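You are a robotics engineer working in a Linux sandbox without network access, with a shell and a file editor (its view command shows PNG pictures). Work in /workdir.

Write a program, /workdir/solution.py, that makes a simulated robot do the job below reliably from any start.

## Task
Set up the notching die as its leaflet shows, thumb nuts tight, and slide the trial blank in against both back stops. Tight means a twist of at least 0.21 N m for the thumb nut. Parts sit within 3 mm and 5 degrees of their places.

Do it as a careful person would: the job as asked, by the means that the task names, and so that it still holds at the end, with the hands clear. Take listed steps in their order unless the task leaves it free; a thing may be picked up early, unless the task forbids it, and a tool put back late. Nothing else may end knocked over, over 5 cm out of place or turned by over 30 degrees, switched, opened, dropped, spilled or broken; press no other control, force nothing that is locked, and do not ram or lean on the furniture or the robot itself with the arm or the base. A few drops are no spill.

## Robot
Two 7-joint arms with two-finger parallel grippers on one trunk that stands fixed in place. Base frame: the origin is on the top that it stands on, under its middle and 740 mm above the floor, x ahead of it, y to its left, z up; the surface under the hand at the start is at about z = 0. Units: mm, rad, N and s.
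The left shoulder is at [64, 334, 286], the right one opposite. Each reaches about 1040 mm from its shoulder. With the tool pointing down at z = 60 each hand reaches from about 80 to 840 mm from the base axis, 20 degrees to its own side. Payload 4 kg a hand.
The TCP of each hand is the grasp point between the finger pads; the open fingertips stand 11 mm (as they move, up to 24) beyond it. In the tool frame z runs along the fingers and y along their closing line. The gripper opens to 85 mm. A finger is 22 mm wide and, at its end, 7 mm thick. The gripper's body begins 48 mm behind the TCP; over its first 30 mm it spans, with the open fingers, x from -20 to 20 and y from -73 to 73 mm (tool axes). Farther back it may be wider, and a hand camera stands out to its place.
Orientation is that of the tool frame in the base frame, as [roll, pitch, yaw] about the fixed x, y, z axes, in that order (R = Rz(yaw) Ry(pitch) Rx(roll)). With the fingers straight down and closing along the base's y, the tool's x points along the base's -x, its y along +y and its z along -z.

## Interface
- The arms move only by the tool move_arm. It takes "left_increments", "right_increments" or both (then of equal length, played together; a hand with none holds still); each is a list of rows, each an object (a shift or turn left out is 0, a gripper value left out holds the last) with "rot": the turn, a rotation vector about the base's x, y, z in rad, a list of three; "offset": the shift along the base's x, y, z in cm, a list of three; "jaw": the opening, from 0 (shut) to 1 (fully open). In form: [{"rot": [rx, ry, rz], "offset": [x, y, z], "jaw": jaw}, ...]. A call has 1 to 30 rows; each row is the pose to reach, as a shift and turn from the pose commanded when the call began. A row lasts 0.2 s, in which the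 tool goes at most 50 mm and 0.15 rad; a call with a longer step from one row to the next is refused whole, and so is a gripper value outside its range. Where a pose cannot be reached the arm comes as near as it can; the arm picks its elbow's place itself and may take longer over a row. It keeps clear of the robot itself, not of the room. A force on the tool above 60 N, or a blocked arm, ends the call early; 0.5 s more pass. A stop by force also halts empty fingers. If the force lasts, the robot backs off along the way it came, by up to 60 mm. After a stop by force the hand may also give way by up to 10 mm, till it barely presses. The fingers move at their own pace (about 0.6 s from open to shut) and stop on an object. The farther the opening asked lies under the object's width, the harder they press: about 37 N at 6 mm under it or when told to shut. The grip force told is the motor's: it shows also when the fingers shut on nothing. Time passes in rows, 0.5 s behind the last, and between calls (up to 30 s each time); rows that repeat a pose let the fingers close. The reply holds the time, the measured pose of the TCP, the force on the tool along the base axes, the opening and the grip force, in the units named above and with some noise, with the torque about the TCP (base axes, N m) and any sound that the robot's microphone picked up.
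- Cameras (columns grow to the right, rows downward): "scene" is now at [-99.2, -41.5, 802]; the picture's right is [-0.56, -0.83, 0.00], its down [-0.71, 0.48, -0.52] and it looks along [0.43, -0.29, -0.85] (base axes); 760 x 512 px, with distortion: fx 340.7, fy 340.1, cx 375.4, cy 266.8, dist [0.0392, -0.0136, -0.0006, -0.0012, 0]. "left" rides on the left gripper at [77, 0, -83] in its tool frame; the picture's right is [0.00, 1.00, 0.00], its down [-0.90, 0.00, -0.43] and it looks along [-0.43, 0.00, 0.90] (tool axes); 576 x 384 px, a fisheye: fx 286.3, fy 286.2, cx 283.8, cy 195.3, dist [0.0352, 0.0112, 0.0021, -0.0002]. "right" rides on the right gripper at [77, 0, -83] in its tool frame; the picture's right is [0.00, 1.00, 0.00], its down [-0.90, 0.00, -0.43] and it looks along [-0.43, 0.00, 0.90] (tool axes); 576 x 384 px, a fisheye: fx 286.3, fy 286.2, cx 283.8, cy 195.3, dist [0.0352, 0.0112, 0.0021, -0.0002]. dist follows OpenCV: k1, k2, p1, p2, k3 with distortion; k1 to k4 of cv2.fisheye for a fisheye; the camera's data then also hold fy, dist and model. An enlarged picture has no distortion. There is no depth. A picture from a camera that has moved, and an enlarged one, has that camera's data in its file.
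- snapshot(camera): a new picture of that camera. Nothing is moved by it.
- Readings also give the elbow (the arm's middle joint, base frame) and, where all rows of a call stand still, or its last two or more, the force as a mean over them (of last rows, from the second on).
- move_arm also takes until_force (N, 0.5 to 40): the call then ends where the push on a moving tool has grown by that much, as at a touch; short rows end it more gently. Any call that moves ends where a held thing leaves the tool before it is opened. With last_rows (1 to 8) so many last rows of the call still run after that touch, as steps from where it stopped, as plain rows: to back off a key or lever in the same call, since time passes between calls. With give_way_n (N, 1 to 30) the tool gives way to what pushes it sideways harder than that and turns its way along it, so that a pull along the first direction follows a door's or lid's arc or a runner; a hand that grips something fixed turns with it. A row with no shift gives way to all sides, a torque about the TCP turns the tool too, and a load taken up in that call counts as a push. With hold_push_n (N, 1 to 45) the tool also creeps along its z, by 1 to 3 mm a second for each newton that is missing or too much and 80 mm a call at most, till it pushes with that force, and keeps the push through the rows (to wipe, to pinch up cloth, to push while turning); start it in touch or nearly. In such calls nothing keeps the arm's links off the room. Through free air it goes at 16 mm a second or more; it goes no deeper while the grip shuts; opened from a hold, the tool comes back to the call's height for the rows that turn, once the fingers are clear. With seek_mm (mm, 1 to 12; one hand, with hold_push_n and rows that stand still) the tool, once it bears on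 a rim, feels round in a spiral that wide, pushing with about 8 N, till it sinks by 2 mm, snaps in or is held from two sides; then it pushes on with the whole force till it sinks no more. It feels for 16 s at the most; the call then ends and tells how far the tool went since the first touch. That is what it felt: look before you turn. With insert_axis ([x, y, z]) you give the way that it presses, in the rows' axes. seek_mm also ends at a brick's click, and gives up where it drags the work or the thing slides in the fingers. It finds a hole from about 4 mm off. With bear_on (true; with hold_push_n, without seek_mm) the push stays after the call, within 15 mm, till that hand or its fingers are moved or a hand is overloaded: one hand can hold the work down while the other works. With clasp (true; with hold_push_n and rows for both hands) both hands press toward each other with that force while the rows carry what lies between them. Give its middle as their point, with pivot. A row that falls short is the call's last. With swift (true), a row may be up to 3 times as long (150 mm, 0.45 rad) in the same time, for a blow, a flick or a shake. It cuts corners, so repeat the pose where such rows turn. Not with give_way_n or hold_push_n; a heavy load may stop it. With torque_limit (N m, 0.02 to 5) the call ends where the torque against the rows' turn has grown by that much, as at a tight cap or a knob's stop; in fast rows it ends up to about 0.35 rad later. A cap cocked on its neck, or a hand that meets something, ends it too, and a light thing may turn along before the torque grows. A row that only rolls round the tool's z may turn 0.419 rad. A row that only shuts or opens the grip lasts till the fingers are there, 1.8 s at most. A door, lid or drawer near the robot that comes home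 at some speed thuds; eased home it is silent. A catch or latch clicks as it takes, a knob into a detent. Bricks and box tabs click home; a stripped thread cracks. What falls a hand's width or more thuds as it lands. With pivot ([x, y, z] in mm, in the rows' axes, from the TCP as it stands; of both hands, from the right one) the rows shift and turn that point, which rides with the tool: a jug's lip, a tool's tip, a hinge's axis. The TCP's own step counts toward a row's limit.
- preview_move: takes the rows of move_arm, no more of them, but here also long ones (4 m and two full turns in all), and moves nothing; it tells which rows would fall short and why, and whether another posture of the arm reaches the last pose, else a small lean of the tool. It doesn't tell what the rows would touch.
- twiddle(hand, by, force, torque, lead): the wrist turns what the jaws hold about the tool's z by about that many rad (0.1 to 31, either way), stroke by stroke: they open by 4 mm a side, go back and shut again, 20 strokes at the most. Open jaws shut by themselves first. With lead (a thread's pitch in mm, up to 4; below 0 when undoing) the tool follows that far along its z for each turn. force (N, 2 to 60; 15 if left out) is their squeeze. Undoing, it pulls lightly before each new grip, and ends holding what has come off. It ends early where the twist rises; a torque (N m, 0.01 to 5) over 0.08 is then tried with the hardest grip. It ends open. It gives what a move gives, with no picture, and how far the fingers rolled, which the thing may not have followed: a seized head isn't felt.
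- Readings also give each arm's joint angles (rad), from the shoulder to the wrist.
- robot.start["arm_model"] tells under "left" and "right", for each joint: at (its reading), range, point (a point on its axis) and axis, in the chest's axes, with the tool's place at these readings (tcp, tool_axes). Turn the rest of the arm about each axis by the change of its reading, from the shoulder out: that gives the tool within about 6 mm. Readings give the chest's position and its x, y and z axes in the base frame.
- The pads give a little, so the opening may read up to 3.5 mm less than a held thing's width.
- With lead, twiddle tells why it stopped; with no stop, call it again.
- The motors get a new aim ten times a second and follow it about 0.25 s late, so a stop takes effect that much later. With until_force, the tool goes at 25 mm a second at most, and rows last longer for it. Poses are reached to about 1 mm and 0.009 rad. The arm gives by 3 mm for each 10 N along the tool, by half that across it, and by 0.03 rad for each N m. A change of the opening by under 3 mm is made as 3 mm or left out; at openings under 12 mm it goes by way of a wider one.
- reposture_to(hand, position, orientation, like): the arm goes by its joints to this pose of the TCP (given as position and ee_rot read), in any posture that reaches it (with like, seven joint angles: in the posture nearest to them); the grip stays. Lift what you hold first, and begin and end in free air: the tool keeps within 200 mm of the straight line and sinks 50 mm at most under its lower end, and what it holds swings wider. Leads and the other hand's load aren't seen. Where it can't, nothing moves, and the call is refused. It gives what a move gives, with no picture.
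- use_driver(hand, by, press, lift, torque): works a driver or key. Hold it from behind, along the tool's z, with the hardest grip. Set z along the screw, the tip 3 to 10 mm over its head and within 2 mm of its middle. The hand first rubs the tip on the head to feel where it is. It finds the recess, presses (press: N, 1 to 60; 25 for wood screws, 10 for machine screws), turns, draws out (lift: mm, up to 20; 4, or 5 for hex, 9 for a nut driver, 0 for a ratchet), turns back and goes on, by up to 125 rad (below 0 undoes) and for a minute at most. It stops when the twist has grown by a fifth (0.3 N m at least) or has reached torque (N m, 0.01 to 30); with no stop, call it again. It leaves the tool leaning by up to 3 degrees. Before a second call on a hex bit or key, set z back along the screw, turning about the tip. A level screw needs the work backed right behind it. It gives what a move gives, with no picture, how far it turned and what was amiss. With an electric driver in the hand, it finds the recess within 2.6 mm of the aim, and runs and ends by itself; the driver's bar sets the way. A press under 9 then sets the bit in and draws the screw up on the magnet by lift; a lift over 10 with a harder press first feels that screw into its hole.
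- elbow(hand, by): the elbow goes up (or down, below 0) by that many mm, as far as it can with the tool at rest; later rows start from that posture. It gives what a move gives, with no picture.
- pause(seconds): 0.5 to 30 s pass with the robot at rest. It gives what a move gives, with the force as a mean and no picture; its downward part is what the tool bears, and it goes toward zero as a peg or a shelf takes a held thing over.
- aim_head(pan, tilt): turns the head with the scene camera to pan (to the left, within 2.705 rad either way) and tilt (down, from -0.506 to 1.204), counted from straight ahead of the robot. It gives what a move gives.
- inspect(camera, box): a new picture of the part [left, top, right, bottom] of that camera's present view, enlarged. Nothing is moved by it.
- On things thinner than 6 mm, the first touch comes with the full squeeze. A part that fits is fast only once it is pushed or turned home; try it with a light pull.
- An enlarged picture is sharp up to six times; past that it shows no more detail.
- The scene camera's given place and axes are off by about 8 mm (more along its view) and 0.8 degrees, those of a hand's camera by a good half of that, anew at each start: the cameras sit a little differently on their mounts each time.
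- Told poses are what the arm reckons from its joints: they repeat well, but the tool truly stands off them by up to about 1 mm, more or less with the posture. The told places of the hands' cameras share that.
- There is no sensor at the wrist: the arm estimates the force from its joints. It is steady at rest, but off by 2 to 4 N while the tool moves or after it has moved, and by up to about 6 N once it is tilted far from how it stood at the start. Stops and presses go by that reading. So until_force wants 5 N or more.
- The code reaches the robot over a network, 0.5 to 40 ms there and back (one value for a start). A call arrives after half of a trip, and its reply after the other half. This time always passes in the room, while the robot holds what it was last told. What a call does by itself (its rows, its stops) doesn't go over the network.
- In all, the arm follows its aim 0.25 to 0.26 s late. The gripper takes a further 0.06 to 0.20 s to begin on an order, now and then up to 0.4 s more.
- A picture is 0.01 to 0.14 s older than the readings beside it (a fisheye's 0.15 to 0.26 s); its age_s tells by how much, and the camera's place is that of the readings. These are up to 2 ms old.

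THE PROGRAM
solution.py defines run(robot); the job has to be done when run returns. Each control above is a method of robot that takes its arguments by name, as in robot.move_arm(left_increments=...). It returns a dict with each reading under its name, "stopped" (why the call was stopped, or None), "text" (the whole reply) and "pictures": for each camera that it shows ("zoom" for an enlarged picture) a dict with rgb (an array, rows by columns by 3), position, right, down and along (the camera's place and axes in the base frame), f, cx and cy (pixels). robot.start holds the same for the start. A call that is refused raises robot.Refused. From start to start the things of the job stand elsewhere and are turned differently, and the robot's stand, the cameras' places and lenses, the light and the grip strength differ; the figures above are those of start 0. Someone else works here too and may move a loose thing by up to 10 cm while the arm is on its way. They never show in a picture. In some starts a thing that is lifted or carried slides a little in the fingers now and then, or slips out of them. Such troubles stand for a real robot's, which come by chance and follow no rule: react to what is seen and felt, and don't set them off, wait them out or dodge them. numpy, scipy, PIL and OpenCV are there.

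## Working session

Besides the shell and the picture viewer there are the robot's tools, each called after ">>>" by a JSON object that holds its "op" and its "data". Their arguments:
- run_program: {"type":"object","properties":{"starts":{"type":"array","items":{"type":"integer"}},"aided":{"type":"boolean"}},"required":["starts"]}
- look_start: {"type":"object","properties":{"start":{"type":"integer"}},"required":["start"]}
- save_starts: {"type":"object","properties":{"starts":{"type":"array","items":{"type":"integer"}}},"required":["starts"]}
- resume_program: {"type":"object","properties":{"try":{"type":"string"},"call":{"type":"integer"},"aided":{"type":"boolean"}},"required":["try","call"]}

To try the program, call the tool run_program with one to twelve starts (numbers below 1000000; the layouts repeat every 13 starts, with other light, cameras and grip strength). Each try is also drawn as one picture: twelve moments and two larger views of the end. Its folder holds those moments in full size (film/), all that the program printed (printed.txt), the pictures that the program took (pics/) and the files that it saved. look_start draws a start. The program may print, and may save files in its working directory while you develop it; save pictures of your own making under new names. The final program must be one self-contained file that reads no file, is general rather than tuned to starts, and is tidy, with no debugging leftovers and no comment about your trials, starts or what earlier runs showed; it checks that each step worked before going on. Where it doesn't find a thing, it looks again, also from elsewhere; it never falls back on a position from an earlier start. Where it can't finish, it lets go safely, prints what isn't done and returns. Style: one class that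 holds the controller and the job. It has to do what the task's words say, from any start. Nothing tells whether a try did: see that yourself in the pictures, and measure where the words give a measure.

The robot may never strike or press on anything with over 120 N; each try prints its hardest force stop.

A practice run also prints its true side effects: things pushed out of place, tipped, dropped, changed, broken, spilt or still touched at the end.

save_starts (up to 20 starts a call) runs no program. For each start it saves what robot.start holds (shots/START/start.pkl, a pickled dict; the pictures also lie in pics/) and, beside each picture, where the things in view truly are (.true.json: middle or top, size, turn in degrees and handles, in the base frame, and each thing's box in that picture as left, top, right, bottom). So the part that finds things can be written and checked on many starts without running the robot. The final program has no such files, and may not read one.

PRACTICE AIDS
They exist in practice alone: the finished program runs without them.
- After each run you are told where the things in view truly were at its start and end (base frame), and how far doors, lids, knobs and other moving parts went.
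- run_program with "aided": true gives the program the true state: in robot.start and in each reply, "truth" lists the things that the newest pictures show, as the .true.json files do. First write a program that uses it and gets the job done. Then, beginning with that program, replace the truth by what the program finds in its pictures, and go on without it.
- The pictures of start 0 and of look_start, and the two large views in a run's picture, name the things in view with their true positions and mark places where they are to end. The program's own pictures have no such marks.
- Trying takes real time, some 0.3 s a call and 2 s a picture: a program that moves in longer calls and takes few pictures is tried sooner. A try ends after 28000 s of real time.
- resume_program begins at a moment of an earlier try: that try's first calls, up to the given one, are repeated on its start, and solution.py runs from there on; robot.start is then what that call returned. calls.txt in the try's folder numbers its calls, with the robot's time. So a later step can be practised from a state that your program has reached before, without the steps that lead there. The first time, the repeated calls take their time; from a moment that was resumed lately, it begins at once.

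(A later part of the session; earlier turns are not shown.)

```bash
cd /workdir && cat dev/p2_vis.py dev/p2b_det.py; cat dev/dbg.py dev/x5.py dev/x6.py dev/st.py dev/ed.py dev/vw.py dev/t13.py
```

```text
# ---------------------------------------------------------------------------- pictures

CELL = 2.0
GRID = np.dstack(np.meshgrid(np.arange(-150, 900, CELL), np.arange(-1250, 1250, CELL), indexing="ij"))


def cells(points):
    """Index of the cells of the bench map under some points."""
    index = np.rint((np.asarray(points)[..., :2] - GRID[0, 0]) / CELL).astype(int)
    return tuple(np.clip(index, 0, np.array(GRID.shape[:2]) - 1).T)


def distance_to(mask):
    return CELL * cv2.distanceTransform((~mask).astype(np.uint8), cv2.DIST_L2, 5).clip(0, 999)


def broad(mask, width):
    """The parts of a mask on the bench map that are at least that wide."""
    return cv2.morphologyEx(mask.astype(np.uint8), cv2.MORPH_OPEN, np.ones((int(width / CELL) | 1,) * 2)) > 0


def footprint(bodies, grow):
    """The cells of the bench map under some bodies or within grow mm of them."""
    mask = np.zeros(GRID.shape[:2], np.uint8)
    for body in bodies:
        cv2.fillConvexPoly(mask, cv2.convexHull(np.transpose(cells(body.corners)[::-1]).astype(np.int32)), 1)
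    return distance_to(mask > 0) <= grow


def make_view(picture, mount):
    """An undistorted picture with its camera's pose, corrected by the measured mounting error."""
    axes = np.transpose([picture["right"], picture["down"], picture["along"]])
    told = shift(*picture["position"]) @ turn(Rotation.from_matrix(axes).as_rotvec())
    image = np.log(cv2.GaussianBlur(picture["rgb"].astype(np.float32), (0, 0), 0.8) + 8)
    grain = np.median(np.linalg.norm(image[::3, 1::3] - image[::3, :-1:3], axis=2))
    return SimpleNamespace(told=told, eye=told @ mount, f=picture["f"], image=image, grain=grain,
                           centre=np.array([picture["cx"], picture["cy"]]), screens=[])


def project(view, points):
    local = moved(inverse(view.eye), points)
    return view.centre + view.f * local[..., :2] / np.maximum(local[..., 2:], 1)


def sample(image, pixels):
    return cv2.remap(image, pixels.astype(np.float32), None, cv2.INTER_LINEAR, borderMode=cv2.BORDER_REPLICATE)


def hidden(points, eye, bodies, grow):
    """Which points the bodies, grown by a margin, hide from an eye."""
    result = np.zeros(len(points), bool)
    for body in bodies:
        here = points @ body.planes[:, :3].T + body.planes[:, 3] - grow
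        there = body.planes[:, :3] @ eye + body.planes[:, 3] - grow
        crossing = here / np.where(abs(here - there) < 1e-9, 1e-9, here - there)
        enter = np.where(here > 0, np.where(there < 0, crossing, 2), 0).max(1)
        leave = np.where((here <= 0) & (there > 0), crossing, 1).min(1)
        result |= enter < leave
    return result



def outline(view, kind, pose, screens):
    """The points, with their directions, on those edges of a thing that a picture can show."""
    form, eye = SHAPES[kind], moved(inverse(pose), view.eye[:3, 3])
    edges = [form.edges]
    for x, y, radius, low, high in form.barrels:
        towards = eye[:2] - (x, y)
        spread = np.arccos(radius / max(np.linalg.norm(towards), radius))
        for angle in (heading(towards) + spread, heading(towards) - spread):
            side = x + radius * np.cos(angle), y + radius * np.sin(angle)
            edges.append(line((*side, low), (*side, high), 1.5))
    edges = np.vstack(edges)
    edges = edges[~hidden(edges[:, :3], eye, form.bodies, -0.8)]
    points = moved(pose, edges[:, :3])
    pixels = project(view, points)
    inside = ((pixels > 4) & (pixels < np.array(view.image.shape[1::-1]) - 5)).all(1)
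    return edges[inside & ~hidden(points, view.eye[:3, 3], view.screens + screens, 1.5)]


def cross_sections(view, edges, poses, reach):
    """How clear an edge the picture shows across each edge point, every half pixel within reach.

    Also gives how far each point goes across its edge from the first pose to each of the others.
    """
    pixels = project(view, moved(poses[0], edges[:, :3]))
    along = project(view, moved(poses[0], edges[:, :3] + 0.1 * edges[:, 3:])) - pixels
    along /= np.linalg.norm(along, axis=1, keepdims=True) + 1e-9
    across = along[:, ::-1] * (-1, 1)
    slopes = [((project(view, moved(pose, edges[:, :3])) - pixels) * across).sum(1) for pose in poses[1:]]
    track = pixels[:, None] + np.arange(-reach - 1, reach + 1.1, 0.5)[:, None] * across[:, None]
    strips = [sample(view.image, track + step * along[:, None]) for step in (-2, 0, 2)]
    strip = sum(strips) / 3
    rise = np.linalg.norm(strip[:, 4:] - strip[:, :-4], axis=2)
    askew = np.linalg.norm(strips[2] - strips[0], axis=2)[:, 2:-2] / 2
    rise = np.maximum(rise - 0.5 * askew, 0)
    return rise / (rise + 0.04 + 3 * view.grain), np.transpose(slopes)


def align(views, kind, pose, spread, screens=(), frame=None):
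    """Fits a thing's edges to pictures; returns its pose and the share of its edges that match.

    spread tells how far the first pose may be off, along and about the axes of frame, which by
    default are the base axes in the thing's middle. The search narrows round by round.
    """
    frame = shift(*moved(pose, SHAPES[kind].middle)) if frame is None else frame
    basis = np.diag(spread)[np.flatnonzero(spread)]
    random = np.random.default_rng(0)

    def posed(amounts):
        return frame @ nudge(amounts @ basis) @ inverse(frame) @ pose

    def measure(amounts, scale):
        poses = [posed(amounts + step) for step in np.eye(len(basis) + 1, len(basis), -1) / 100]
        seen = [(view, outline(view, kind, poses[0], list(screens))) for view in views]
        seen = [(view, edges) for view, edges in seen if len(edges) >= 12]
        if not seen:
            return None, None
        pixels_per_mm = max(view.f / apart(view.eye, frame)[0] for view, _ in seen)
        far = np.linalg.norm(np.multiply(spread, np.repeat([1, SHAPES[kind].size.max() / 2], 3)))
        reach = int(min(2 * scale * far * pixels_per_mm, 120)) + 3
        strength, slopes = zip(*(cross_sections(view, edges, poses, reach) for view, edges in seen))
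        return np.vstack(strength), 200 * np.vstack(slopes)

    amounts, share = np.zeros(len(basis)), 0.0
    for scale in (1, 0.45, 0.2, 0.08, 0, 0, 0):
        strength, slopes = measure(amounts, scale)
        if strength is None:
            return pose, 0.0
        rows, middle = np.arange(len(strength)), strength.shape[1] // 2
        if scale:
            width = 1 + 2 * int(0.12 * scale * np.median(np.linalg.norm(slopes, axis=1)))
            strength = ndimage.uniform_filter1d(ndimage.maximum_filter1d(strength, width), width)
            steps = scale * random.normal(size=(3000, len(basis)))
            steps[0] = 0
            columns = np.clip(np.rint(middle + steps @ slopes.T).astype(int), 0, 2 * middle)
            score = strength[rows, columns].mean(1) - 0.004 * ((amounts + steps) ** 2).sum(1)
            amounts = amounts + steps[score.argmax()]
            continue
        peak = 1 + (strength * np.exp(-np.linspace(-1, 1, 2 * middle + 1) ** 2 / 2))[:, 1:-1].argmax(1)
        before, best, after = (strength[rows, peak + k] for k in (-1, 0, 1))
        bow = np.minimum(before - 2 * best + after, -1e-6)
        misses = peak - middle + np.clip((before - after) / (2 * bow), -1, 1)
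        weights = np.where(best > 0.3, best, 0) / (1 + (misses / 2) ** 2)
        normal = slopes.T * weights @ slopes + 20 * np.eye(len(basis))
        amounts = amounts + np.linalg.solve(normal, slopes.T @ (weights * misses) - 20 * amounts)
        share = np.mean((best > 0.35) & (abs(misses) < 3))
    return posed(amounts), share


def silhouette(view, bodies, grow):
    """The pixels that some bodies cover, and those within grow pixels of them."""
    mask = np.zeros(view.image.shape[:2], np.uint8)
    for body in bodies:
        depth = moved(inverse(view.eye), body.corners)[:, 2] - 10
        front, back = body.corners[depth > 0], body.corners[depth <= 0]
        if len(front):
            share = depth[depth > 0, None] / (depth[depth > 0, None] - depth[depth <= 0])
            cuts = front[:, None] + share[..., None] * (back - front[:, None])
            pixels = project(view, np.vstack([front, cuts.reshape(-1, 3)])).clip(-3e4, 3e4)
            cv2.fillConvexPoly(mask, cv2.convexHull(pixels.round().astype(np.int32)), 1)
    return cv2.dilate(mask, np.ones((2 * grow + 1,) * 2)) > 0


def overhead(view, layer, height):
    """A layer of a picture, laid on the bench map as if all it shows were at one height."""
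    local = inverse(view.eye)[:3] @ [[0, CELL, GRID[0, 0, 0]], [CELL, 0, GRID[0, 0, 1]], [0, 0, height], [0, 0, 1]]
    lens = np.array([[view.f, 0, view.centre[0]], [0, view.f, view.centre[1]], [0, 0, 1]])
    plan = cv2.warpPerspective(layer.astype(np.float32), lens @ local, GRID.shape[1::-1],
                               flags=cv2.INTER_LINEAR | cv2.WARP_INVERSE_MAP)
    rows, columns = np.ogrid[:plan.shape[0], :plan.shape[1]]
    return plan * (local[2, 0] * columns + local[2, 1] * rows + local[2, 2] > 0)


def colours(view, shown):
    """Which pixels show the green mat, and which something yellow, pale or dark."""
    red, green, blue = cv2.split(cv2.GaussianBlur(view.image, (0, 0), 1.0))
    greenness, warmth, light = green - (red + blue) / 2, red - blue, (red + green + blue) / 3
    cool = shown & (warmth < np.percentile(warmth[shown], 15) + 0.25)
    lit = cool & (light > np.median(light[cool]) - 0.5)
    level = np.percentile(greenness[lit], 70)
    likely = lit & (abs(greenness - level) < 0.03)

    def above_mat(layer):
        weight, total = (cv2.blur(np.float32(likely * value), (121, 121)) for value in (1, layer))
        return layer - (total + 0.02 * np.median(layer[likely])) / (weight + 0.02)

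    greenness, warmth, light = map(above_mat, (greenness, warmth, light))
    grey = ((greenness < -0.025) | (light > 0.35) | (light < -0.65)) & (warmth < 0.22)
    return {"mat": ~grey & (warmth < 0.1), "yellow": (warmth > 0.45) & (greenness > 0),
            "pale": grey & (light > -0.1), "dark": grey & (light < 0.2)}


def looks(colour, filled, least, height, turns, outlines, near, far):
    """How a thing shows from above.

    Its colour fills a share of its outlines, which lie at a height, and is absent from a band
    between near and far round them. A sighting has to match by at least a given amount.
    """
    return SimpleNamespace(colour=colour, filled=filled, least=least, height=height, turns=turns,
                           outlines=outlines, near=near, far=far)


HALF_TURN = range(0, 180, 6)
YAWS = np.arange(12) * np.pi / 6
ROUND = ("nut", "stop")
LYING = shift(0, 0, 7) @ turn(Y, np.pi / 2) @ shift(z=-19)
LOOKS = {
    "die": looks("yellow", 1, 0.7, SHOE_TOP, range(-60, 61, 6),
                 [rectangle(-83, 88, 74 * side, 141 * side) for side in (1, -1)], 8, 30),
    "blank": looks("pale", 0.98, 0.86, 41, HALF_TURN, [rectangle(-58, 58, -90, 90)], 6, 20),
    "stripper": looks("yellow", 0.9, 0.7, 7, HALF_TURN, [rectangle(-66, 66, -21, 21)], 7, 16),
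    "gauge": looks("pale", 0.7, 0.68, 8, HALF_TURN, [rectangle(-70, 70, -11, 11)], 5, 14),
    "insert": looks("dark", 0.7, 0.62, 14, range(0, 180, 10), [rectangle(-22, 22, -13, 13)], 5, 14),
    "nut": looks("dark", 0.7, 0.62, 15, [0], [circle(0, 0, 12)], 5, 14),
    "stop": looks("yellow", 0.62, 0.62, 20, [0], [circle(0, 0, 4.5)], 16, 22),
}


@lru_cache(maxsize=None)
def stencil(kind, degrees):
    """Weights that count a colour for a thing within its outline and against it just outside."""
    outlines, near, far = LOOKS[kind].outlines, LOOKS[kind].near, LOOKS[kind].far
    size = int(np.linalg.norm(np.vstack(outlines), axis=1).max() + far) // int(CELL) + 2
    inside = np.zeros((2 * size + 1,) * 2, np.uint8)
    for corners in outlines:
        spots = np.array(corners) @ turn(Z, np.radians(degrees))[:2, :2].T / CELL + size
        cv2.fillConvexPoly(inside, np.rint(spots[:, ::-1] * 16).astype(np.int32), 1, shift=4)
    around = (distance_to(inside > 0) > near) & (distance_to(inside > 0) <= far)
    return ((inside / inside.sum() - around / around.sum()) / 2).astype(np.float32)


def patches(view, kind, layers, shown, least):
    """Rough poses of patches that have a thing's colour and outline, the likeliest first."""
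    turns = LOOKS[kind].turns
    plan = overhead(view, np.where(layers[LOOKS[kind].colour], 1, -1) * shown, LOOKS[kind].height)
    if not (plan > 0).any():
        return []
    left, top, width, depth = cv2.boundingRect((plan > 0).astype(np.uint8))
    part = np.s_[max(top - 60, 0):top + depth + 60, max(left - 60, 0):left + width + 60]
    scores = np.array([cv2.filter2D(plan[part], -1, stencil(kind, degrees), borderType=cv2.BORDER_CONSTANT)
                       for degrees in turns])
    best, found = scores.max(0), []
    while best.max() > least and len(found) < 8:
        cell = np.unravel_index(best.argmax(), best.shape)
        yaw = np.radians(turns[scores[:, cell[0], cell[1]].argmax()])
        found.append(shift(*GRID[part][cell]) @ turn(Z, yaw))
        best[np.linalg.norm(GRID[part] - GRID[part][cell], axis=2) < max(20, SHAPES[kind].size.max() / 2)] = 0
    return found


def guesses(kind, rough):
    """The ways in which a thing may rest where a patch of its colour was seen."""
    if kind == "stop":
        return [rough, rough @ shift(z=5)] + [rough @ turn(Z, yaw) @ LYING for yaw in YAWS[::2]]
    if kind == "blank":
        return [rough @ shift(z=SHAPES["stand"].size[2]) @ turn(Z, np.pi * (rough[0, 0] < 0))]
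    return [rough, rough @ turn(Z, np.pi)] if kind in ("insert", "stripper") else [rough]


def identify(view, kind, rough, screens):
    """The best fitting pose for a thing near a patch, and the share of its edges that match."""
    fits = []
    for pose in guesses(kind, rough):
        upright = pose[2, 2] > 0.5
        turning = 0 if kind in ROUND and upright else 0.3 if kind == "stop" else 4 / SHAPES[kind].size.max()
        fits.append(align([view], kind, pose, (3, 3, 0, 0, 0, turning), screens))
    return max(fits, key=lambda fit: fit[1])


def centre(kind, pose):
    return moved(pose, SHAPES[kind].middle)


def overlap(kind, pose, other_kind, other_pose):
    """Whether two sightings claim the same place on the bench."""
    def within(kind, pose, point):
        local = moved(inverse(pose), point) - SHAPES[kind].middle
        return (abs(local) < SHAPES[kind].size / 2 + (5, 5, 15)).all()

    return (within(kind, pose, centre(other_kind, other_pose))
            or within(other_kind, other_pose, centre(kind, pose)))


def likeness(view, kind, pose, layers, shown):
    """Shares of a thing's colour within its outline and just outside it, and of mat around it."""
    covered = silhouette(view, placed(SHAPES[kind].bodies, pose), 0)
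    millimetre = view.f / apart(view.eye, pose)[0]
    outside = distance_to(covered) / (CELL * millimetre)
    colour = layers[LOOKS[kind].colour]
    zones = ((colour, covered), (colour, (outside > 2.5) & (outside < 6)), (layers["mat"], abs(outside - 14) < 4))
    return [(layer & zone & shown).sum() / max((zone & shown).sum(), 0.4 * zone.sum(), 1) for layer, zone in zones]


def sightings(view, layers, shown, screens):
    """The loose parts that a picture shows: kind, pose and how well each matches, up to 1."""
    found = []
    for kind in list(LOOKS)[1:]:
        for rough in patches(view, kind, layers, shown, 0.55):
            if likeness(view, kind, guesses(kind, rough)[0], layers, shown)[2] < 0.4:
                continue
            pose, share = identify(view, kind, rough, screens)
            within, beside, _ = likeness(view, kind, pose, layers, shown)
            match = share * min(1, within / LOOKS[kind].filled) * (1 - 1.5 * beside)
            if DEBUG is not None: DEBUG.append((kind, pose, share, within, beside, _, match))
            if match > LOOKS[kind].least:
                found.append((kind, pose, match))
    kept = []
    for kind, pose, match in sorted(found, key=lambda sighting: -sighting[2]):
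        if not any(overlap(kind, pose, *other[:2]) for other in kept):
            kept.append((kind, pose, match))
    return kept
DEBUG=None
import pickle, time, traceback
LOG=[]
class Tap:
    def __init__(s,robot): s._r=robot; s.start=robot.start; s.Refused=robot.Refused; s.n=0
    def __getattr__(s,name):
        def call(**kw):
            s.n+=1
            try: r=getattr(s._r,name)(**kw)
            except s.Refused as e:
                trace('REFUSED',name,e); raise
            h=kw.get('hand') or ('left' if 'left_increments' in kw else 'right')
            if name in('move_arm','reposture_to','twiddle'):
                trace(f"#{s.n} t={r['clock']} {name} {h[0]} n={len(kw.get(h+'_increments',[]))} p={r[h+'_position']} F={r[h+'_contact_force']} o={r[h+'_opening']} q={np.round(r[h+'_joint angles'],2).tolist()}",r['stopped'] or '',r.get('sound',''),r.get('heard',''))
            else: trace(f"#{s.n} {name}")
            return r
        return call
TR=open('trace.txt','w')
def trace(*a): print(*a,file=TR,flush=True)
def say(*a): print(*a); trace(*a)
def fmt(p): return f"{np.round(p[:3,3],1).tolist()} yaw {np.degrees(heading(p[:3,0])):.1f} tilt {np.degrees(np.arccos(min(1,p[2,2]))):.1f}"
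_pic=DieSetter.picture
def picture(self,camera,box):
    v=_pic(self,camera,box); v.id=len(LOG); z=dict(self.readings['pictures']['zoom']); z['rgb']=cv2.imencode('.png',z['rgb'],[cv2.IMWRITE_PNG_COMPRESSION,1])[1]
    LOG.append(dict(pic=z,camera=camera,mount=self.mount.get(camera,np.eye(4)),screens=v.screens,tool=self.tool(camera) if camera in HANDS else None,die=self.die,call=self.robot.n,truth=self.readings.get('truth'),
        things=[(t.kind,t.pose.copy()) for t in self.things],load=self.load and (self.load.thing.kind,self.load.grip.copy())))
    trace('  view',v.id,camera,'eye',v.eye[:3,3].round())
    return v
DieSetter.picture=picture
_align=align
def align(views,kind,pose,spread,screens=(),frame=None):
    p,s=_align(views,kind,pose,spread,screens,frame)
    for v in views: LOG[v.id].setdefault('fits',[]).append(dict(kind=kind,start=pose,pose=p,share=s,spread=spread,frame=frame,views=[w.id for w in views],screens=list(screens)))
    return p,s
def finish(): pickle.dump(LOG,open('views.pkl','wb'))
import os
def wrap_method(name,show):
    f=getattr(DieSetter,name)
    def g(self,*a,**k):
        trace('>>',name,*[x.kind+' '+fmt(x.pose) if hasattr(x,'kind') else (x.thing.kind+' '+fmt(x.thing.pose)+f' {x.hand} cost {x.cost:.2f} tilt {np.degrees(np.arccos(-(x.thing.pose@x.grip)[2,2].clip(-1,1))):.0f}' if hasattr(x,'thing') else x if isinstance(x,str) else '' ) for x in a])
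        try: r=f(self,*a,**k)
        except RuntimeError as e: trace('<< FAIL',name,e); raise
        if show: trace('<<',name,show(self,a,r))
        return r
    setattr(DieSetter,name,g)
def gf(p): return f"tip {np.round(moved(p,(0,0,24.3))).tolist()} dir {np.degrees(heading(p[:3,2])):.0f} roll {p[2,1]:.0f}"
for n,sh in dict(pick=lambda s,a,r:r,put=None,drag=None,bring_out=None,set_aside=None,recover=None,pinch=None,lay_back=None,feed=None,push_blank=lambda s,a,r:r,
    calibrate=lambda s,a,r:r and (fmt(s.die),np.round(s.last_fit.x[:6]*[1,1,1,1e3,1e3,1e3],1).tolist()),
    check_seat=lambda s,a,r:fmt(inverse(s.die)@a[0].pose),tighten=lambda s,a,r:fmt(inverse(s.die)@a[0].pose),
    find=lambda s,a,r:[(np.round(t.pose[:3,3]).tolist(),round(float(t.match),2)) for t in r],
    blank_offset=lambda s,a,r:np.round(r,3).tolist(),see_blank=lambda s,a,r:fmt(r.pose),
    plan_blank=lambda s,a,r:(r[0].hand,gf(r[0].grip),round(float(r[0].cost),2),r[1] and gf(r[1].flat))).items(): wrap_method(n,sh)
def save_state(d,name):
    pickle.dump(({k:v for k,v in vars(d).items() if k not in('robot','readings')},d.robot.start),open(name+'.pkl','wb')); trace('STATE',name,'after call',d.robot.n)
def load_state(robot,path):
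    st,start=pickle.load(open(path,'rb')); t=Tap(robot); now=dict(robot.start); t.start=start; d=DieSetter(t); vars(d).update(st); d.readings.update(now); return d
_persist=DieSetter.persist
def persist(self,step,*a):
    name=getattr(step,'__name__','')
    if name=='start_blank' or (name=='fit_one' and len(a[1])==len(STEPS[a[0]])): save_state(self,'state_'+(a[0] if a else 'blank'))
    return _persist(self,step,*a)
DieSetter.persist=persist
def run(robot):
    d=DieSetter(Tap(robot))
    try: d.work()
    except Exception: say(traceback.format_exc())
    finish()
DieSetter.tighten=lambda self,nut: True
def run(robot):
    d=load_state(robot,'/workdir/runs/014_start8/state_gauge.pkl')
    try:
        d.undone=d.undone
        for kind in ('gauge','stripper','nut'):
            seats=[d.die@s for s in STEPS[kind]]
            while seats: d.persist(d.fit_one,kind,seats)
        d.persist(d.start_blank); d.persist(d.push_blank)
    except Exception: say(traceback.format_exc())
    finish()
from vw import *
class R: pass
def state(run,name):
    st,start=pickle.load(open(glob.glob(f'/workdir/runs/{run}*/state_{name}.pkl')[0],'rb'))
    r=R(); r.start=start; d=DieSetter(r); vars(d).update(st); return d
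def mapimg(d,y0=None):
    im=np.zeros(GRID.shape[:2]+(3,),np.uint8); im[d.mat]=(60,120,60); im[d.barriers[1][0]==0]=(90,60,160); im[d.barriers[2][0]<=-10]=(160,160,220); im[d.stuff]=(255,80,0)
    im[footprint(d.bodies(),0)]=(230,230,0)
    for h in HANDS: cv2.circle(im,tuple(int(k) for k in cells(d.shoulder[h])[::-1]),24,(255,255,255),1)
    c=cells(d.die[:3,3])[1]; return np.ascontiguousarray(im[:,max(0,c-340):c+400][::-1,::-1])
class F:
    def __init__(s,p): s.p='/workdir/dev/'+p; s.s=open(s.p).read()
    def rep(s,old,new):
        assert s.s.count(old)==1,(s.s.count(old),old)
        s.s=s.s.replace(old,new); return s
    def between(s,a,b,new):
        i=s.s.index(a); j=s.s.index(b,i) if b else len(s.s)
        s.s=s.s[:i]+new+s.s[j:]; return s
    def save(s): open(s.p,'w').write(s.s)
import sys,pickle,time,glob; sys.path.insert(0,'/workdir/dev')
from sol import *
def load(run):
    L=pickle.load(open(glob.glob(f'/workdir/runs/{run}*/views.pkl')[0],'rb')); out=[]
    for i,e in enumerate(L):
        e['pic']['rgb']=cv2.imdecode(e['pic']['rgb'],1); v=make_view(e['pic'],e['mount']); v.screens=e['screens']; v.e=e; v.rgb=e['pic']['rgb']; v.id=i; out.append(v)
    return out
def bright(v): return (255*(v.rgb/255.)**.7).astype(np.uint8).copy()
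def draw(im,v,kind,pose,screens=(),col=(255,0,255)):
    for u in project(v,moved(pose,outline(v,kind,pose,list(screens))[:,:3])): cv2.circle(im,(int(round(u[0]*8)),int(round(u[1]*8))),7,col,-1,cv2.LINE_AA,3)
    return im
def sheet(ims,cols,size=400,name='/workdir/dev/m.png'):
    ims=[cv2.resize(i,(size,size),interpolation=cv2.INTER_AREA) for i in ims]
    while len(ims)%cols: ims.append(ims[0]*0)
    cv2.imwrite(name,np.vstack([np.hstack(ims[k:k+cols]) for k in range(0,len(ims),cols)])[...,::-1])
def label(im,t,y=22): cv2.putText(im,t,(5,y),0,0.7,(0,255,255),2); return im
def fmt(p): return f"{np.round(p[:3,3],1).tolist()} yaw {np.degrees(heading(p[:3,0])):.1f} tilt {np.degrees(np.arccos(min(1,p[2,2]))):.1f}"
from t11 import *
def f(p): return f"{np.round(p[:3,3]).tolist()} {np.degrees(heading(p[:3,0])):.0f}"
def g(p): return f"tip {np.round(moved(p,(0,0,24.3))[:2]).tolist()} dir {np.degrees(heading(p[:3,2])):.0f} roll {p[2,1]:.0f}"
for n in (map(int,sys.argv[1:]) if sys.argv[1:] else BL):
    d=setup(n); blank,stand=d.things[:2]; d.mount={'left' if DIE[n][1]>0 else 'right':np.eye(4)}
    for k in range(2):
        t=time.time()
        try: a,b=d.plan_blank(blank,stand.pose)
        except RuntimeError as e: print(n,e); break
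        print(n,a.hand,'grip',g(a.grip),'cost',round(a.cost,2),np.round(a.joints,1),'| back',b and (f(inverse(stand.pose)@b.flat@inverse(a.grip)),round(float(b.cost),2)),round(time.time()-t),'s',flush=True)
        if not b: break
        blank.pose=b.flat@inverse(a.grip)@shift(2,-2)@turn(Z,0.02)
```

```bash
cd /workdir && cat dev/t11.py; grep -n "STATE state_blank" -A400 runs/015_start8/trace.txt | cut -c1-230 | awk 'NR<90'; ls runs/015_start8
```

```text
import sys,pickle,time; sys.path.insert(0,'/workdir/dev')
from sol import *
BL={0:(322,-246,-115),1:(253,426,-98),2:(284,467,-60),3:(275,-300,-75),4:(289,446,-101),5:(341,-251,-95),7:(250,-241,-64),8:(394,456,-73),9:(327,454,-100),11:(223,-192,-126),12:(202,452,-77)}
DIE={n:(331,170) for n in (1,2,4,6,8,9,10,12)}; DIE.update({0:(331,-529),5:(331,-529),7:(331,-529),3:(281,-580),11:(331,-429)})
class R: pass
def setup(n):
    r=R(); r.start=pickle.load(open(f'/workdir/shots/{n}/start.pkl','rb')); d=DieSetter(r)
    d.die=shift(*DIE[n]); x,y,a=BL[n]; B=shift(x,y,40)@turn(Z,np.radians(a+90))
    d.mat[:]=(GRID[...,0]>-90)&(GRID[...,0]<d.die[0,3]+410)&~((GRID[...,0]>d.die[0,3]+200)&(abs(GRID[...,1]-d.die[1,3])<210))
    T=lambda k,p,l: SimpleNamespace(kind=k,pose=p,loose=l,doubt=1,match=1,failed=[])
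    d.things=[T('blank',B,True),T('stand',B@shift(15,0,-40),False)]+[T(k,d.die@s,False) for k in STEPS for s in STEPS[k]]
    d.map_obstacles(); return d
def pinches():
    out=[]
    pad=np.array(list(product((-10,0,10),[0],fingertip(1)-np.arange(1,38,3))))
    for deg,y,roll in product(range(-120,121,15),range(-70,71,20),(1,-1)):
        a=np.radians(deg)
        g=shift(-31-11*abs(np.sin(a)),y,0.5)@turn(Z,a)@turn(Y,np.pi/2)@turn(Z,roll*np.pi/2)@shift(z=-fingertip(1))
        share=(abs(moved(g,pad)[:,:2])<(60,92.5)).all(1).mean()
        pts=cargo('blank',g)
        gap=min((pts@b.planes[:,:3].T+b.planes[:,3]).max(1).min() for b in gripper(44).bodies)
        if share>0.55 and gap>6: out.append((deg,y,roll,g))
    return out
def raised(B,stand,g,pitch):
    d=(B@g)[:3,2]; top=moved(stand,[(x,y,40) for x,y in rectangle(-40,40,-70,70)]); c=top[(top@d).argmax()]
    return shift(*c)@turn(np.cross(Z,d),pitch)@shift(*-c)@B
def feed(d,x,z): return d.die@shift(x,0,z)@turn(Y,0.06)@shift(-60)
if __name__=='__main__':
  P=pinches(); print(len(P))
  for n in BL:
    d=setup(n); blank,stand=d.things[:2]; res={}
    for hand in HANDS:
        ar=d.surroundings(hand,blank); A={};Bd={}
        for deg,y,roll,g in P:
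            for pitch in np.radians(np.arange(5,20,1)):
                tool=raised(blank.pose,stand.pose,g,pitch)@g
                if moved(tool,gripper(48).points)[:,2].min()>7: break
            back=shift(*(-45*(blank.pose@g)[:3,2]))@tool
            w=d.way(hand,[(shift(z=70)@back,48,None),(back,48,None),(shift(z=70)@tool,1,cargo('blank',g)),(tool,48,None)],ar)
            if w: A[deg,y,roll]=w.cost
            t=feed(d,3,65)@g
            w=d.way(hand,[(shift(z=70)@feed(d,-100,68)@g,1,cargo('blank',g)),(feed(d,-100,68)@g,1,None),(feed(d,-50,67)@g,1,None),(t@shift(z=-45),14,None),(t,14,None)],ar)
            if w: Bd[deg,y,roll]=w.cost
        both=sorted((round(A[k]+Bd[k],2),k) for k in A if k in Bd)
        print(n,hand,'stand',len(A),sorted({k[0] for k in A}),'die',len(Bd),sorted({k[0] for k in Bd}),'both',len(both),[(float(c),k) for c,k in both[:3]])
226:STATE state_blank after call 139
227->> see_blank
228->> find blank
229-<< find [([394.0, 454.0, 40.0], 1.0)]
230-#140 t=679.5 reposture_to l n=0 p=[393.8, 455.8, 267.4] F=[-1.1, 0.8, 0.3] o=36.4 q=[-0.35, 0.16, 0.02, 1.82, -0.0, 1.16, -0.16]   
231-#141 t=680.4 move_arm l n=2 p=[394.5, 454.7, 267.4] F=[-0.5, 1.4, 0.9] o=85.3 q=[-0.35, 0.16, 0.02, 1.82, -0.0, 1.16, -0.15]   
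232-#142 inspect
233-  view 34 left eye [461. 492. 353.]
234-#143 t=689.2 reposture_to l n=0 p=[394.9, 455.7, 267.6] F=[-2.5, 1.7, 0.9] o=85.3 q=[-0.4, 0.17, -0.04, 1.81, 0.01, 1.17, 1.92]   
235-#144 t=690.1 move_arm l n=2 p=[394.7, 455.7, 267.4] F=[-1.8, 1.0, 1.0] o=85.3 q=[-0.4, 0.16, -0.04, 1.82, 0.0, 1.16, 1.93]   
236-#145 inspect
237-  view 35 left eye [394. 380. 353.]
238-<< see_blank [395.0, 455.6, 40.4] yaw 16.5 tilt 0.0
239->> plan_blank blank [395.0, 455.6, 40.4] yaw 16.5 tilt 0.0 
240-<< plan_blank ('left', 'tip [-39.0, -45.0, 0.0] dir -45 roll 1', 1.25, 'tip [340.0, 444.0, 40.0] dir -58 roll 1')
241->> pinch blank [395.0, 455.6, 40.4] yaw 16.5 tilt 0.0 
242-#146 t=710.9 reposture_to l n=0 p=[309.8, 450.9, 122.1] F=[-1.0, -1.0, 3.4] o=85.3 q=[-1.63, 1.09, 0.01, 2.4, -1.1, 1.21, 1.89]   
243-#147 t=711.8 move_arm l n=2 p=[309.8, 451.1, 121.9] F=[-0.9, -0.9, 3.3] o=48.3 q=[-1.63, 1.09, 0.01, 2.4, -1.1, 1.21, 1.89]   
244-#148 inspect
245-  view 36 left eye [273. 557. 140.]
246-#149 t=714.0 move_arm l n=8 p=[311.1, 433.5, 62.7] F=[-2.2, 0.0, 1.8] o=48.3 q=[-1.63, 1.31, 0.0, 2.36, -1.17, 1.13, 2.06]   
247-#150 inspect
248-  view 37 left eye [274. 540.  80.]
249-#151 t=716.6 move_arm l n=10 p=[350.6, 412.4, 62.2] F=[-2.3, -0.4, -0.1] o=48.3 q=[-1.55, 1.35, -0.09, 2.41, -1.35, 1.08, 2.16]   
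250-#152 t=717.9 move_arm l n=1 p=[350.7, 412.3, 62.0] F=[-2.1, -0.2, 0.5] o=0.7 q=[-1.55, 1.36, -0.09, 2.41, -1.35, 1.08, 2.16]   
251-#153 t=720.9 move_arm l n=12 p=[354.6, 450.4, 122.0] F=[-1.7, -0.9, 0.0] o=0.7 q=[-1.56, 1.1, -0.11, 2.4, -1.25, 1.15, 1.88]   
252-#154 inspect
253-  view 38 left eye [317. 557. 140.]
254-edge 0.9393939393939394 [ 0.    0.   -0.55  0.08 -0.36  0.  ]
255->> lay_back 
256-#155 t=723.1 reposture_to l n=0 p=[327.2, 463.9, 123.2] F=[-2.2, 0.2, 1.1] o=0.7 q=[-1.31, 1.06, -0.01, 1.95, -0.8, 1.47, 1.47]   
257-#156 t=724.0 move_arm l n=2 p=[327.2, 463.8, 123.7] F=[-2.2, 0.5, 1.1] o=0.7 q=[-1.32, 1.06, -0.01, 1.95, -0.8, 1.47, 1.47]   
258-#157 t=725.5 move_arm l n=5 p=[328.2, 463.2, 78.2] F=[-2.5, 1.0, 1.9] o=0.7 q=[-1.32, 1.17, -0.01, 1.91, -0.81, 1.42, 1.52]   
259-#158 t=727.2 move_arm l n=6 p=[327.3, 464.0, 64.0] F=[-2.4, 0.7, 2.5] o=0.7 q=[-1.32, 1.21, -0.02, 1.89, -0.8, 1.41, 1.53]   
260-#159 t=728.1 move_arm l n=1 p=[327.3, 464.0, 63.9] F=[-2.4, 0.6, 3.0] o=16.0 q=[-1.32, 1.21, -0.02, 1.89, -0.8, 1.41, 1.53]   
261-#160 t=729.0 move_arm l n=1 p=[327.3, 464.0, 63.7] F=[-2.5, 0.7, 2.9] o=32.0 q=[-1.32, 1.21, -0.02, 1.88, -0.8, 1.41, 1.53]   
262-#161 t=730.1 move_arm l n=1 p=[327.3, 464.0, 63.6] F=[-2.4, 0.7, 2.9] o=48.3 q=[-1.32, 1.21, -0.02, 1.88, -0.8, 1.41, 1.53]   
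263-#162 t=733.4 move_arm l n=14 p=[303.4, 501.6, 124.2] F=[-2.8, 1.1, 0.8] o=47.9 q=[-1.36, 1.07, 0.03, 1.85, -0.74, 1.57, 1.44]   
264->> see_blank
265->> find blank
266-<< find [([388.0, 479.0, 40.0], 1.0)]
267-#163 t=736.5 reposture_to l n=0 p=[387.5, 479.8, 267.8] F=[-1.4, 0.8, -0.2] o=47.9 q=[-0.48, 0.17, -0.06, 1.8, 0.01, 1.17, 1.47]   
268-#164 t=737.5 move_arm l n=2 p=[387.6, 479.7, 268.0] F=[-1.4, 1.2, -0.3] o=85.3 q=[-0.48, 0.17, -0.05, 1.8, 0.01, 1.17, 1.46]   
269-#165 inspect
270-  view 39 left eye [426. 413. 354.]
271-#166 t=746.3 reposture_to l n=0 p=[391.6, 483.4, 267.3] F=[-1.7, 2.0, 0.9] o=85.3 q=[-0.4, 0.18, 0.05, 1.79, -0.01, 1.17, -0.6]   
272-#167 t=747.2 move_arm l n=2 p=[391.7, 483.5, 268.4] F=[-1.6, 1.9, 0.4] o=85.3 q=[-0.4, 0.18, 0.04, 1.79, -0.01, 1.17, -0.6]   
273-#168 inspect
274-  view 40 left eye [431. 548. 354.]
275-<< see_blank [391.9, 483.1, 40.4] yaw -17.5 tilt 0.0
276->> plan_blank blank [391.9, 483.1, 40.4] yaw -17.5 tilt 0.0 
277-<< plan_blank ('left', 'tip [-36.0, -21.0, 0.0] dir 4 roll 1', 0.86, None)
278->> pinch blank [391.9, 483.1, 40.4] yaw -17.5 tilt 0.0 
279-#169 t=762.5 reposture_to l n=0 p=[278.7, 447.2, 132.1] F=[-1.8, 1.2, 2.5] o=85.3 q=[-1.14, 0.64, 0.02, 2.1, -0.56, 1.2, 0.65]   
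280-#170 t=766.8 reposture_to l n=0 p=[279.5, 512.4, 126.4] F=[0.2, -0.7, 1.4] o=85.3 q=[-1.87, 1.11, -0.0, 2.4, -1.12, 1.22, 1.9]   
281-#171 t=767.7 move_arm l n=2 p=[279.5, 512.4, 126.3] F=[0.2, -0.7, 1.4] o=47.9 q=[-1.87, 1.11, -0.0, 2.4, -1.12, 1.22, 1.9]   
282-#172 inspect
283-  view 41 left eye [215. 605. 141.]
284-#173 t=769.9 move_arm l n=8 p=[284.9, 488.7, 67.1] F=[-0.8, -0.1, 1.7] o=47.9 q=[-1.88, 1.34, -0.0, 2.38, -1.19, 1.14, 2.1]   
285-#174 inspect
286-  view 42 left eye [221. 582.  82.]
287-#175 t=772.7 move_arm l n=11 p=[329.7, 479.1, 66.5] F=[-2.0, -1.1, 0.4] o=48.3 q=[-1.79, 1.37, -0.1, 2.42, -1.37, 1.09, 2.19]   
288-#176 t=774.0 move_arm l n=1 p=[329.5, 479.4, 66.4] F=[-1.6, -1.6, 1.0] o=0.7 q=[-1.79, 1.37, -0.1, 2.42, -1.37, 1.09, 2.19]   
289-#177 t=776.9 move_arm l n=12 p=[324.5, 521.9, 127.3] F=[-1.7, -0.3, -1.3] o=0.7 q=[-1.79, 1.12, -0.11, 2.4, -1.28, 1.18, 1.9]   
290-#178 inspect
291-  view 43 left eye [260. 615. 142.]
292-edge 1.0 [-0.01 -0.    0.92  0.07 -0.69 -0.  ]
293->> feed
294-<< FAIL feed the left arm finds no free way
295->> recover
296-#179 t=787.1 move_arm l n=8 p=[322.1, 538.9, 187.5] F=[-1.3, -1.6, -1.1] o=0.7 q=[-1.79, 0.9, -0.12, 2.39, -1.23, 1.26, 1.68]   
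297->> lay_back 
298-#180 t=788.6 reposture_to l n=0 p=[324.9, 521.5, 126.0] F=[0.0, 0.5, 0.1] o=0.7 q=[-1.68, 1.11, 0.01, 2.4, -1.3, 1.3, 1.93]   
299-#181 t=789.5 move_arm l n=2 p=[324.3, 522.5, 127.0] F=[0.0, -0.3, -0.3] o=0.7 q=[-1.69, 1.11, 0.01, 2.4, -1.29, 1.3, 1.93]   
300-#182 t=791.4 move_arm l n=7 p=[329.8, 478.8, 82.3] F=[-1.4, 0.3, 0.4] o=0.7 q=[-1.68, 1.32, 0.01, 2.45, -1.38, 1.23, 2.21]   
301-#183 t=793.3 move_arm l n=7 p=[329.8, 479.3, 66.6] F=[-1.4, -0.8, 0.9] o=0.7 q=[-1.69, 1.37, 0.01, 2.42, -1.39, 1.23, 2.23]   
302-#184 t=794.2 move_arm l n=1 p=[329.8, 479.3, 66.5] F=[-1.2, -0.9, 1.7] o=16.0 q=[-1.69, 1.37, 0.01, 2.42, -1.39, 1.23, 2.23]   
303-#185 t=795.3 move_arm l n=1 p=[329.8, 479.3, 67.2] F=[-1.3, -0.9, 1.1] o=32.0 q=[-1.69, 1.37, 0.01, 2.43, -1.39, 1.23, 2.22]   
304-#186 t=796.5 move_arm l n=1 p=[329.8, 479.3, 67.1] F=[-1.3, -0.8, 1.3] o=47.9 q=[-1.69, 1.37, 0.01, 2.43, -1.39, 1.23, 2.22]   
305-#187 t=800.0 move_arm l n=15 p=[279.4, 511.8, 126.2] F=[-1.2, -0.5, 1.4] o=47.9 q=[-1.77, 1.12, 0.13, 2.4, -1.14, 1.34, 1.97]   
306->> see_blank
307->> find blank
308-<< find [([392.0, 483.0, 40.0], 1.0)]
309-#188 t=802.4 reposture_to l n=0 p=[274.2, 436.6, 141.2] F=[-2.2, 0.6, 2.0] o=47.9 q=[-1.12, 0.65, 0.05, 2.1, -0.56, 1.25, 1.98]   
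310-#189 t=804.8 reposture_to l n=0 p=[391.3, 482.3, 268.4] F=[-1.0, 2.5, 0.1] o=47.9 q=[-0.46, 0.18, -0.03, 1.78, 0.0, 1.18, 2.0]   
311-#190 t=805.7 move_arm l n=2 p=[391.8, 483.8, 268.4] F=[-0.9, 2.4, 0.5] o=85.3 q=[-0.46, 0.18, -0.03, 1.79, 0.0, 1.17, 2.01]   
312-#191 inspect
313-  view 44 left eye [391. 407. 354.]
314-#192 t=815.0 reposture_to l n=0 p=[402.4, 482.6, 267.6] F=[-0.3, 1.5, 1.3] o=85.3 q=[-0.39, 0.2, 0.05, 1.76, -0.01, 1.18, -0.08]   
calls.txt
film
film.png
pics
printed.txt
solution.py
state_blank.pkl
state_gauge.pkl
state_nut.pkl
state_stripper.pkl
trace.txt
views.pkl
```

View /workdir/start0/pics/000_scene.png

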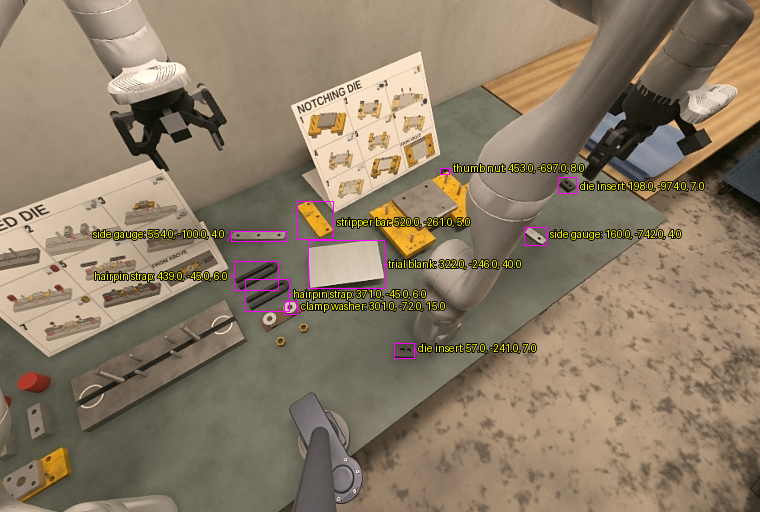

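```bash
cd /workdir && grep -n ">> feed" -A14 runs/015_start8/trace.txt | cut -c1-200 | grep -v "^.*#.*move_arm.*o=\(16\|32\)" | tail -75; grep -h REFUSED runs/01[45]*/trace.txt | cut -c1-400
```

```text
350->> find blank
--
378:>> feed
379-#230 t=922.1 reposture_to l n=0 p=[362.8, 148.9, 229.4] F=[-4.4, 2.2, -0.1] o=0.7 q=[-0.53, 0.7, -0.46, 1.96, -0.74, 1.27, -1.53]   
380-#231 t=925.1 reposture_to l n=0 p=[245.3, 109.8, 237.7] F=[-1.6, 1.4, -1.2] o=0.7 q=[0.36, 0.14, -0.42, 1.98, -0.07, 1.14, -1.55]   
381-#232 t=927.9 reposture_to l n=0 p=[172.6, 26.1, 455.7] F=[-0.2, 0.9, -0.8] o=0.7 q=[1.23, -0.44, -0.35, 2.01, 0.54, 0.99, -1.49]   
382-#233 t=930.4 reposture_to l n=0 p=[131.2, 107.2, 310.5] F=[-1.0, 1.2, 1.8] o=0.7 q=[1.9, -0.06, -0.25, 2.19, 0.65, 1.43, -1.4]   
383-REFUSED reposture_to it found no way there; nothing moved
384-<< FAIL feed reposture_to was refused: it found no way there; nothing moved
385->> recover
386->> lay_back 
387-#235 t=934.5 reposture_to l n=0 p=[201.7, 165.6, 277.6] F=[0.0, 1.8, -0.8] o=0.7 q=[1.25, -0.02, 0.33, 2.0, 0.05, 1.38, -1.37]   
388-#236 t=939.3 reposture_to l n=0 p=[418.7, 280.4, 356.6] F=[-3.2, -0.6, -0.6] o=0.7 q=[-0.32, 0.05, -0.0, 1.79, -0.56, 1.33, -1.34]   
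389-#237 t=943.0 reposture_to l n=0 p=[339.4, 751.6, 534.7] F=[0.3, -1.4, -1.0] o=0.7 q=[-1.46, 0.1, 0.11, 1.6, -1.17, 1.3, -1.3]   
390-#238 t=946.4 reposture_to l n=0 p=[333.8, 468.5, 126.1] F=[-1.7, 0.6, -0.6] o=0.7 q=[-1.52, 1.09, 0.04, 2.34, -1.16, 1.31, -1.28]   
391-#239 t=947.3 move_arm l n=2 p=[333.7, 468.8, 125.6] F=[-1.7, 0.1, -0.4] o=0.7 q=[-1.52, 1.09, 0.04, 2.34, -1.16, 1.31, -1.29]   
392-#240 t=948.8 move_arm l n=5 p=[334.0, 468.4, 80.6] F=[-1.9, 1.2, 2.5] o=0.7 q=[-1.53, 1.23, 0.03, 2.28, -1.18, 1.27, -1.22]   
--
426:>> feed
427-<< FAIL feed the left arm finds no free way
428->> recover
429-#261 t=1008.7 move_arm l n=8 p=[347.7, 466.9, 183.2] F=[-2.2, 0.0, 2.0] o=0.7 q=[-1.57, 0.89, -0.09, 2.39, -1.16, 1.26, 1.67]   
430->> lay_back 
431-#262 t=1010.1 reposture_to l n=0 p=[346.2, 449.1, 123.4] F=[-1.0, -0.3, 0.2] o=0.7 q=[-1.5, 1.1, 0.01, 2.4, -1.23, 1.25, 1.92]   
432-#263 t=1011.0 move_arm l n=2 p=[346.1, 450.1, 122.4] F=[-1.3, -0.6, 0.3] o=0.7 q=[-1.5, 1.11, 0.01, 2.4, -1.23, 1.25, 1.92]   
433-#264 t=1012.6 move_arm l n=5 p=[345.1, 431.2, 78.8] F=[-1.7, 2.1, 1.9] o=0.7 q=[-1.5, 1.28, 0.0, 2.39, -1.28, 1.2, 2.08]   
434-#265 t=1014.5 move_arm l n=7 p=[345.4, 430.7, 63.4] F=[-2.1, 1.4, 1.3] o=0.7 q=[-1.5, 1.32, 0.0, 2.36, -1.29, 1.2, 2.1]   
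437-#268 t=1017.2 move_arm l n=1 p=[345.4, 430.6, 63.2] F=[-2.3, 1.4, 2.7] o=47.9 q=[-1.5, 1.32, 0.0, 2.36, -1.29, 1.2, 2.1]   
438-#269 t=1020.5 move_arm l n=14 p=[304.5, 453.2, 123.1] F=[-1.6, 1.0, 0.3] o=47.9 q=[-1.58, 1.1, 0.1, 2.39, -1.09, 1.29, 1.92]   
439->> see_blank
440->> find blank
--
468:>> feed
469-<< FAIL feed the left arm finds no free way
470->> recover
471-#286 t=1075.8 move_arm l n=8 p=[340.1, 465.5, 184.6] F=[-1.7, 0.7, 0.7] o=0.7 q=[-1.61, 0.91, -0.1, 2.4, -1.13, 1.26, 1.69]   
472->> lay_back 
473-#287 t=1077.2 reposture_to l n=0 p=[339.3, 449.9, 123.6] F=[-1.3, 0.9, 1.8] o=0.7 q=[-1.53, 1.12, 0.0, 2.39, -1.2, 1.25, 1.92]   
474-#288 t=1078.1 move_arm l n=2 p=[339.3, 449.8, 123.3] F=[-1.5, 0.6, 1.6] o=0.7 q=[-1.53, 1.12, 0.0, 2.39, -1.2, 1.25, 1.93]   
475-#289 t=1079.6 move_arm l n=5 p=[339.2, 450.4, 79.0] F=[-2.0, 0.6, 2.0] o=0.7 q=[-1.53, 1.26, 0.0, 2.33, -1.22, 1.23, 2.0]   
476-#290 t=1081.5 move_arm l n=7 p=[338.4, 450.3, 63.9] F=[-2.3, 1.4, 2.0] o=0.7 q=[-1.53, 1.3, 0.0, 2.3, -1.23, 1.22, 2.02]   
479-#293 t=1084.5 move_arm l n=1 p=[338.4, 450.4, 63.6] F=[-2.1, 1.4, 2.8] o=47.9 q=[-1.53, 1.3, 0.0, 2.3, -1.23, 1.22, 2.02]   
480-#294 t=1087.8 move_arm l n=14 p=[299.7, 471.4, 124.4] F=[-1.4, 1.1, 0.4] o=47.9 q=[-1.6, 1.09, 0.09, 2.33, -1.05, 1.32, 1.86]   
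481->> see_blank
482->> find blank
--
509:>> feed
510-<< FAIL feed the left arm finds no free way
511->> recover
512-#310 t=1140.4 move_arm l n=8 p=[356.6, 468.6, 182.3] F=[-1.3, 0.5, -0.2] o=0.7 q=[-1.56, 0.87, -0.12, 2.39, -1.2, 1.23, 1.66]   
513->> lay_back 
514-#311 t=1141.9 reposture_to l n=0 p=[355.0, 450.4, 122.0] F=[-0.6, -0.2, 2.1] o=0.7 q=[-1.46, 1.1, 0.0, 2.4, -1.26, 1.25, 1.92]   
515-#312 t=1142.8 move_arm l n=2 p=[354.9, 450.4, 122.6] F=[-0.6, 0.1, 1.8] o=0.7 q=[-1.46, 1.09, 0.01, 2.4, -1.26, 1.25, 1.91]   
516-#313 t=1144.5 move_arm l n=6 p=[350.8, 411.2, 76.7] F=[-2.3, -0.5, 1.4] o=0.7 q=[-1.47, 1.31, 0.0, 2.44, -1.36, 1.19, 2.17]   
517-#314 t=1146.2 move_arm l n=6 p=[350.6, 412.9, 62.8] F=[-2.7, -0.2, 1.7] o=0.7 q=[-1.47, 1.34, 0.0, 2.42, -1.36, 1.18, 2.19]   
520-#317 t=1149.3 move_arm l n=1 p=[350.5, 412.9, 62.7] F=[-2.8, 0.1, 2.2] o=47.9 q=[-1.47, 1.34, 0.0, 2.42, -1.36, 1.18, 2.19]   
521-#318 t=1152.6 move_arm l n=14 p=[310.4, 450.6, 122.3] F=[-1.3, 1.5, 2.0] o=47.9 q=[-1.54, 1.09, 0.12, 2.4, -1.12, 1.29, 1.94]   
522->> see_blank
523->> find blank
--
550:>> feed
551-#334 t=1205.0 reposture_to l n=0 p=[297.6, 271.5, 163.6] F=[-2.2, 3.3, 1.2] o=0.7 q=[-0.67, 0.72, -0.06, 2.15, -0.65, 1.3, 1.69]   
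552-#335 t=1208.0 reposture_to l n=0 p=[271.4, 260.9, 229.9] F=[-1.9, 3.2, -0.1] o=0.7 q=[0.22, 0.32, 0.0, 1.9, -0.07, 1.47, 1.52]   
553-#336 t=1210.9 reposture_to l n=0 p=[291.0, 214.8, 354.5] F=[-0.5, 2.3, -2.1] o=0.7 q=[0.97, -0.0, -0.18, 1.92, 0.56, 1.58, 1.58]   
554-#337 t=1214.1 reposture_to l n=0 p=[240.7, 80.0, 562.7] F=[-0.3, 1.9, -0.4] o=0.7 q=[1.95, -0.34, -0.1, 1.94, 1.17, 1.66, 1.63]   
555-#338 t=1216.5 reposture_to l n=0 p=[128.1, 90.4, 384.7] F=[-1.5, 0.1, 0.0] o=0.7 q=[2.51, 0.31, -0.09, 2.38, 0.92, 1.81, 1.88]   
556-#339 t=1219.0 reposture_to l n=0 p=[127.9, 90.3, 194.3] F=[-2.3, 1.6, 1.1] o=0.7 q=[2.53, 1.0, -0.07, 2.43, 0.93, 1.38, 1.29]   
557-#340 t=1220.2 reposture_to l n=0 p=[128.1, 90.4, 134.6] F=[-1.5, 0.3, 1.6] o=0.7 q=[2.54, 1.2, -0.05, 2.36, 0.97, 1.3, 1.18]   
558-#341 t=1221.1 move_arm l n=2 p=[128.1, 90.5, 134.9] F=[-1.5, 0.3, 1.5] o=0.7 q=[2.54, 1.2, -0.05, 2.37, 0.97, 1.3, 1.18]   
559-#342 t=1223.4 move_arm l n=9 p=[127.4, 89.4, 75.5] F=[-4.1, 1.2, 2.1] o=0.7 q=[2.55, 1.37, -0.04, 2.26, 0.99, 1.26, 1.12]   
560-#343 inspect
561-  view 74 left eye [ 72. 189.  80.]
562-edge 1.0 [-0.01 -0.    0.34  0.34 -1.26  0.  ]
563-#344 t=1228.2 move_arm l n=21 p=[215.7, 90.0, 71.9] F=[-2.6, 0.7, -0.6] o=0.7 q=[2.45, 1.52, 0.11, 2.42, 1.28, 1.08, 0.84]   
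564-#345 inspect
REFUSED reposture_to it found no way there; nothing moved
REFUSED reposture_to it found no way there; nothing moved
```

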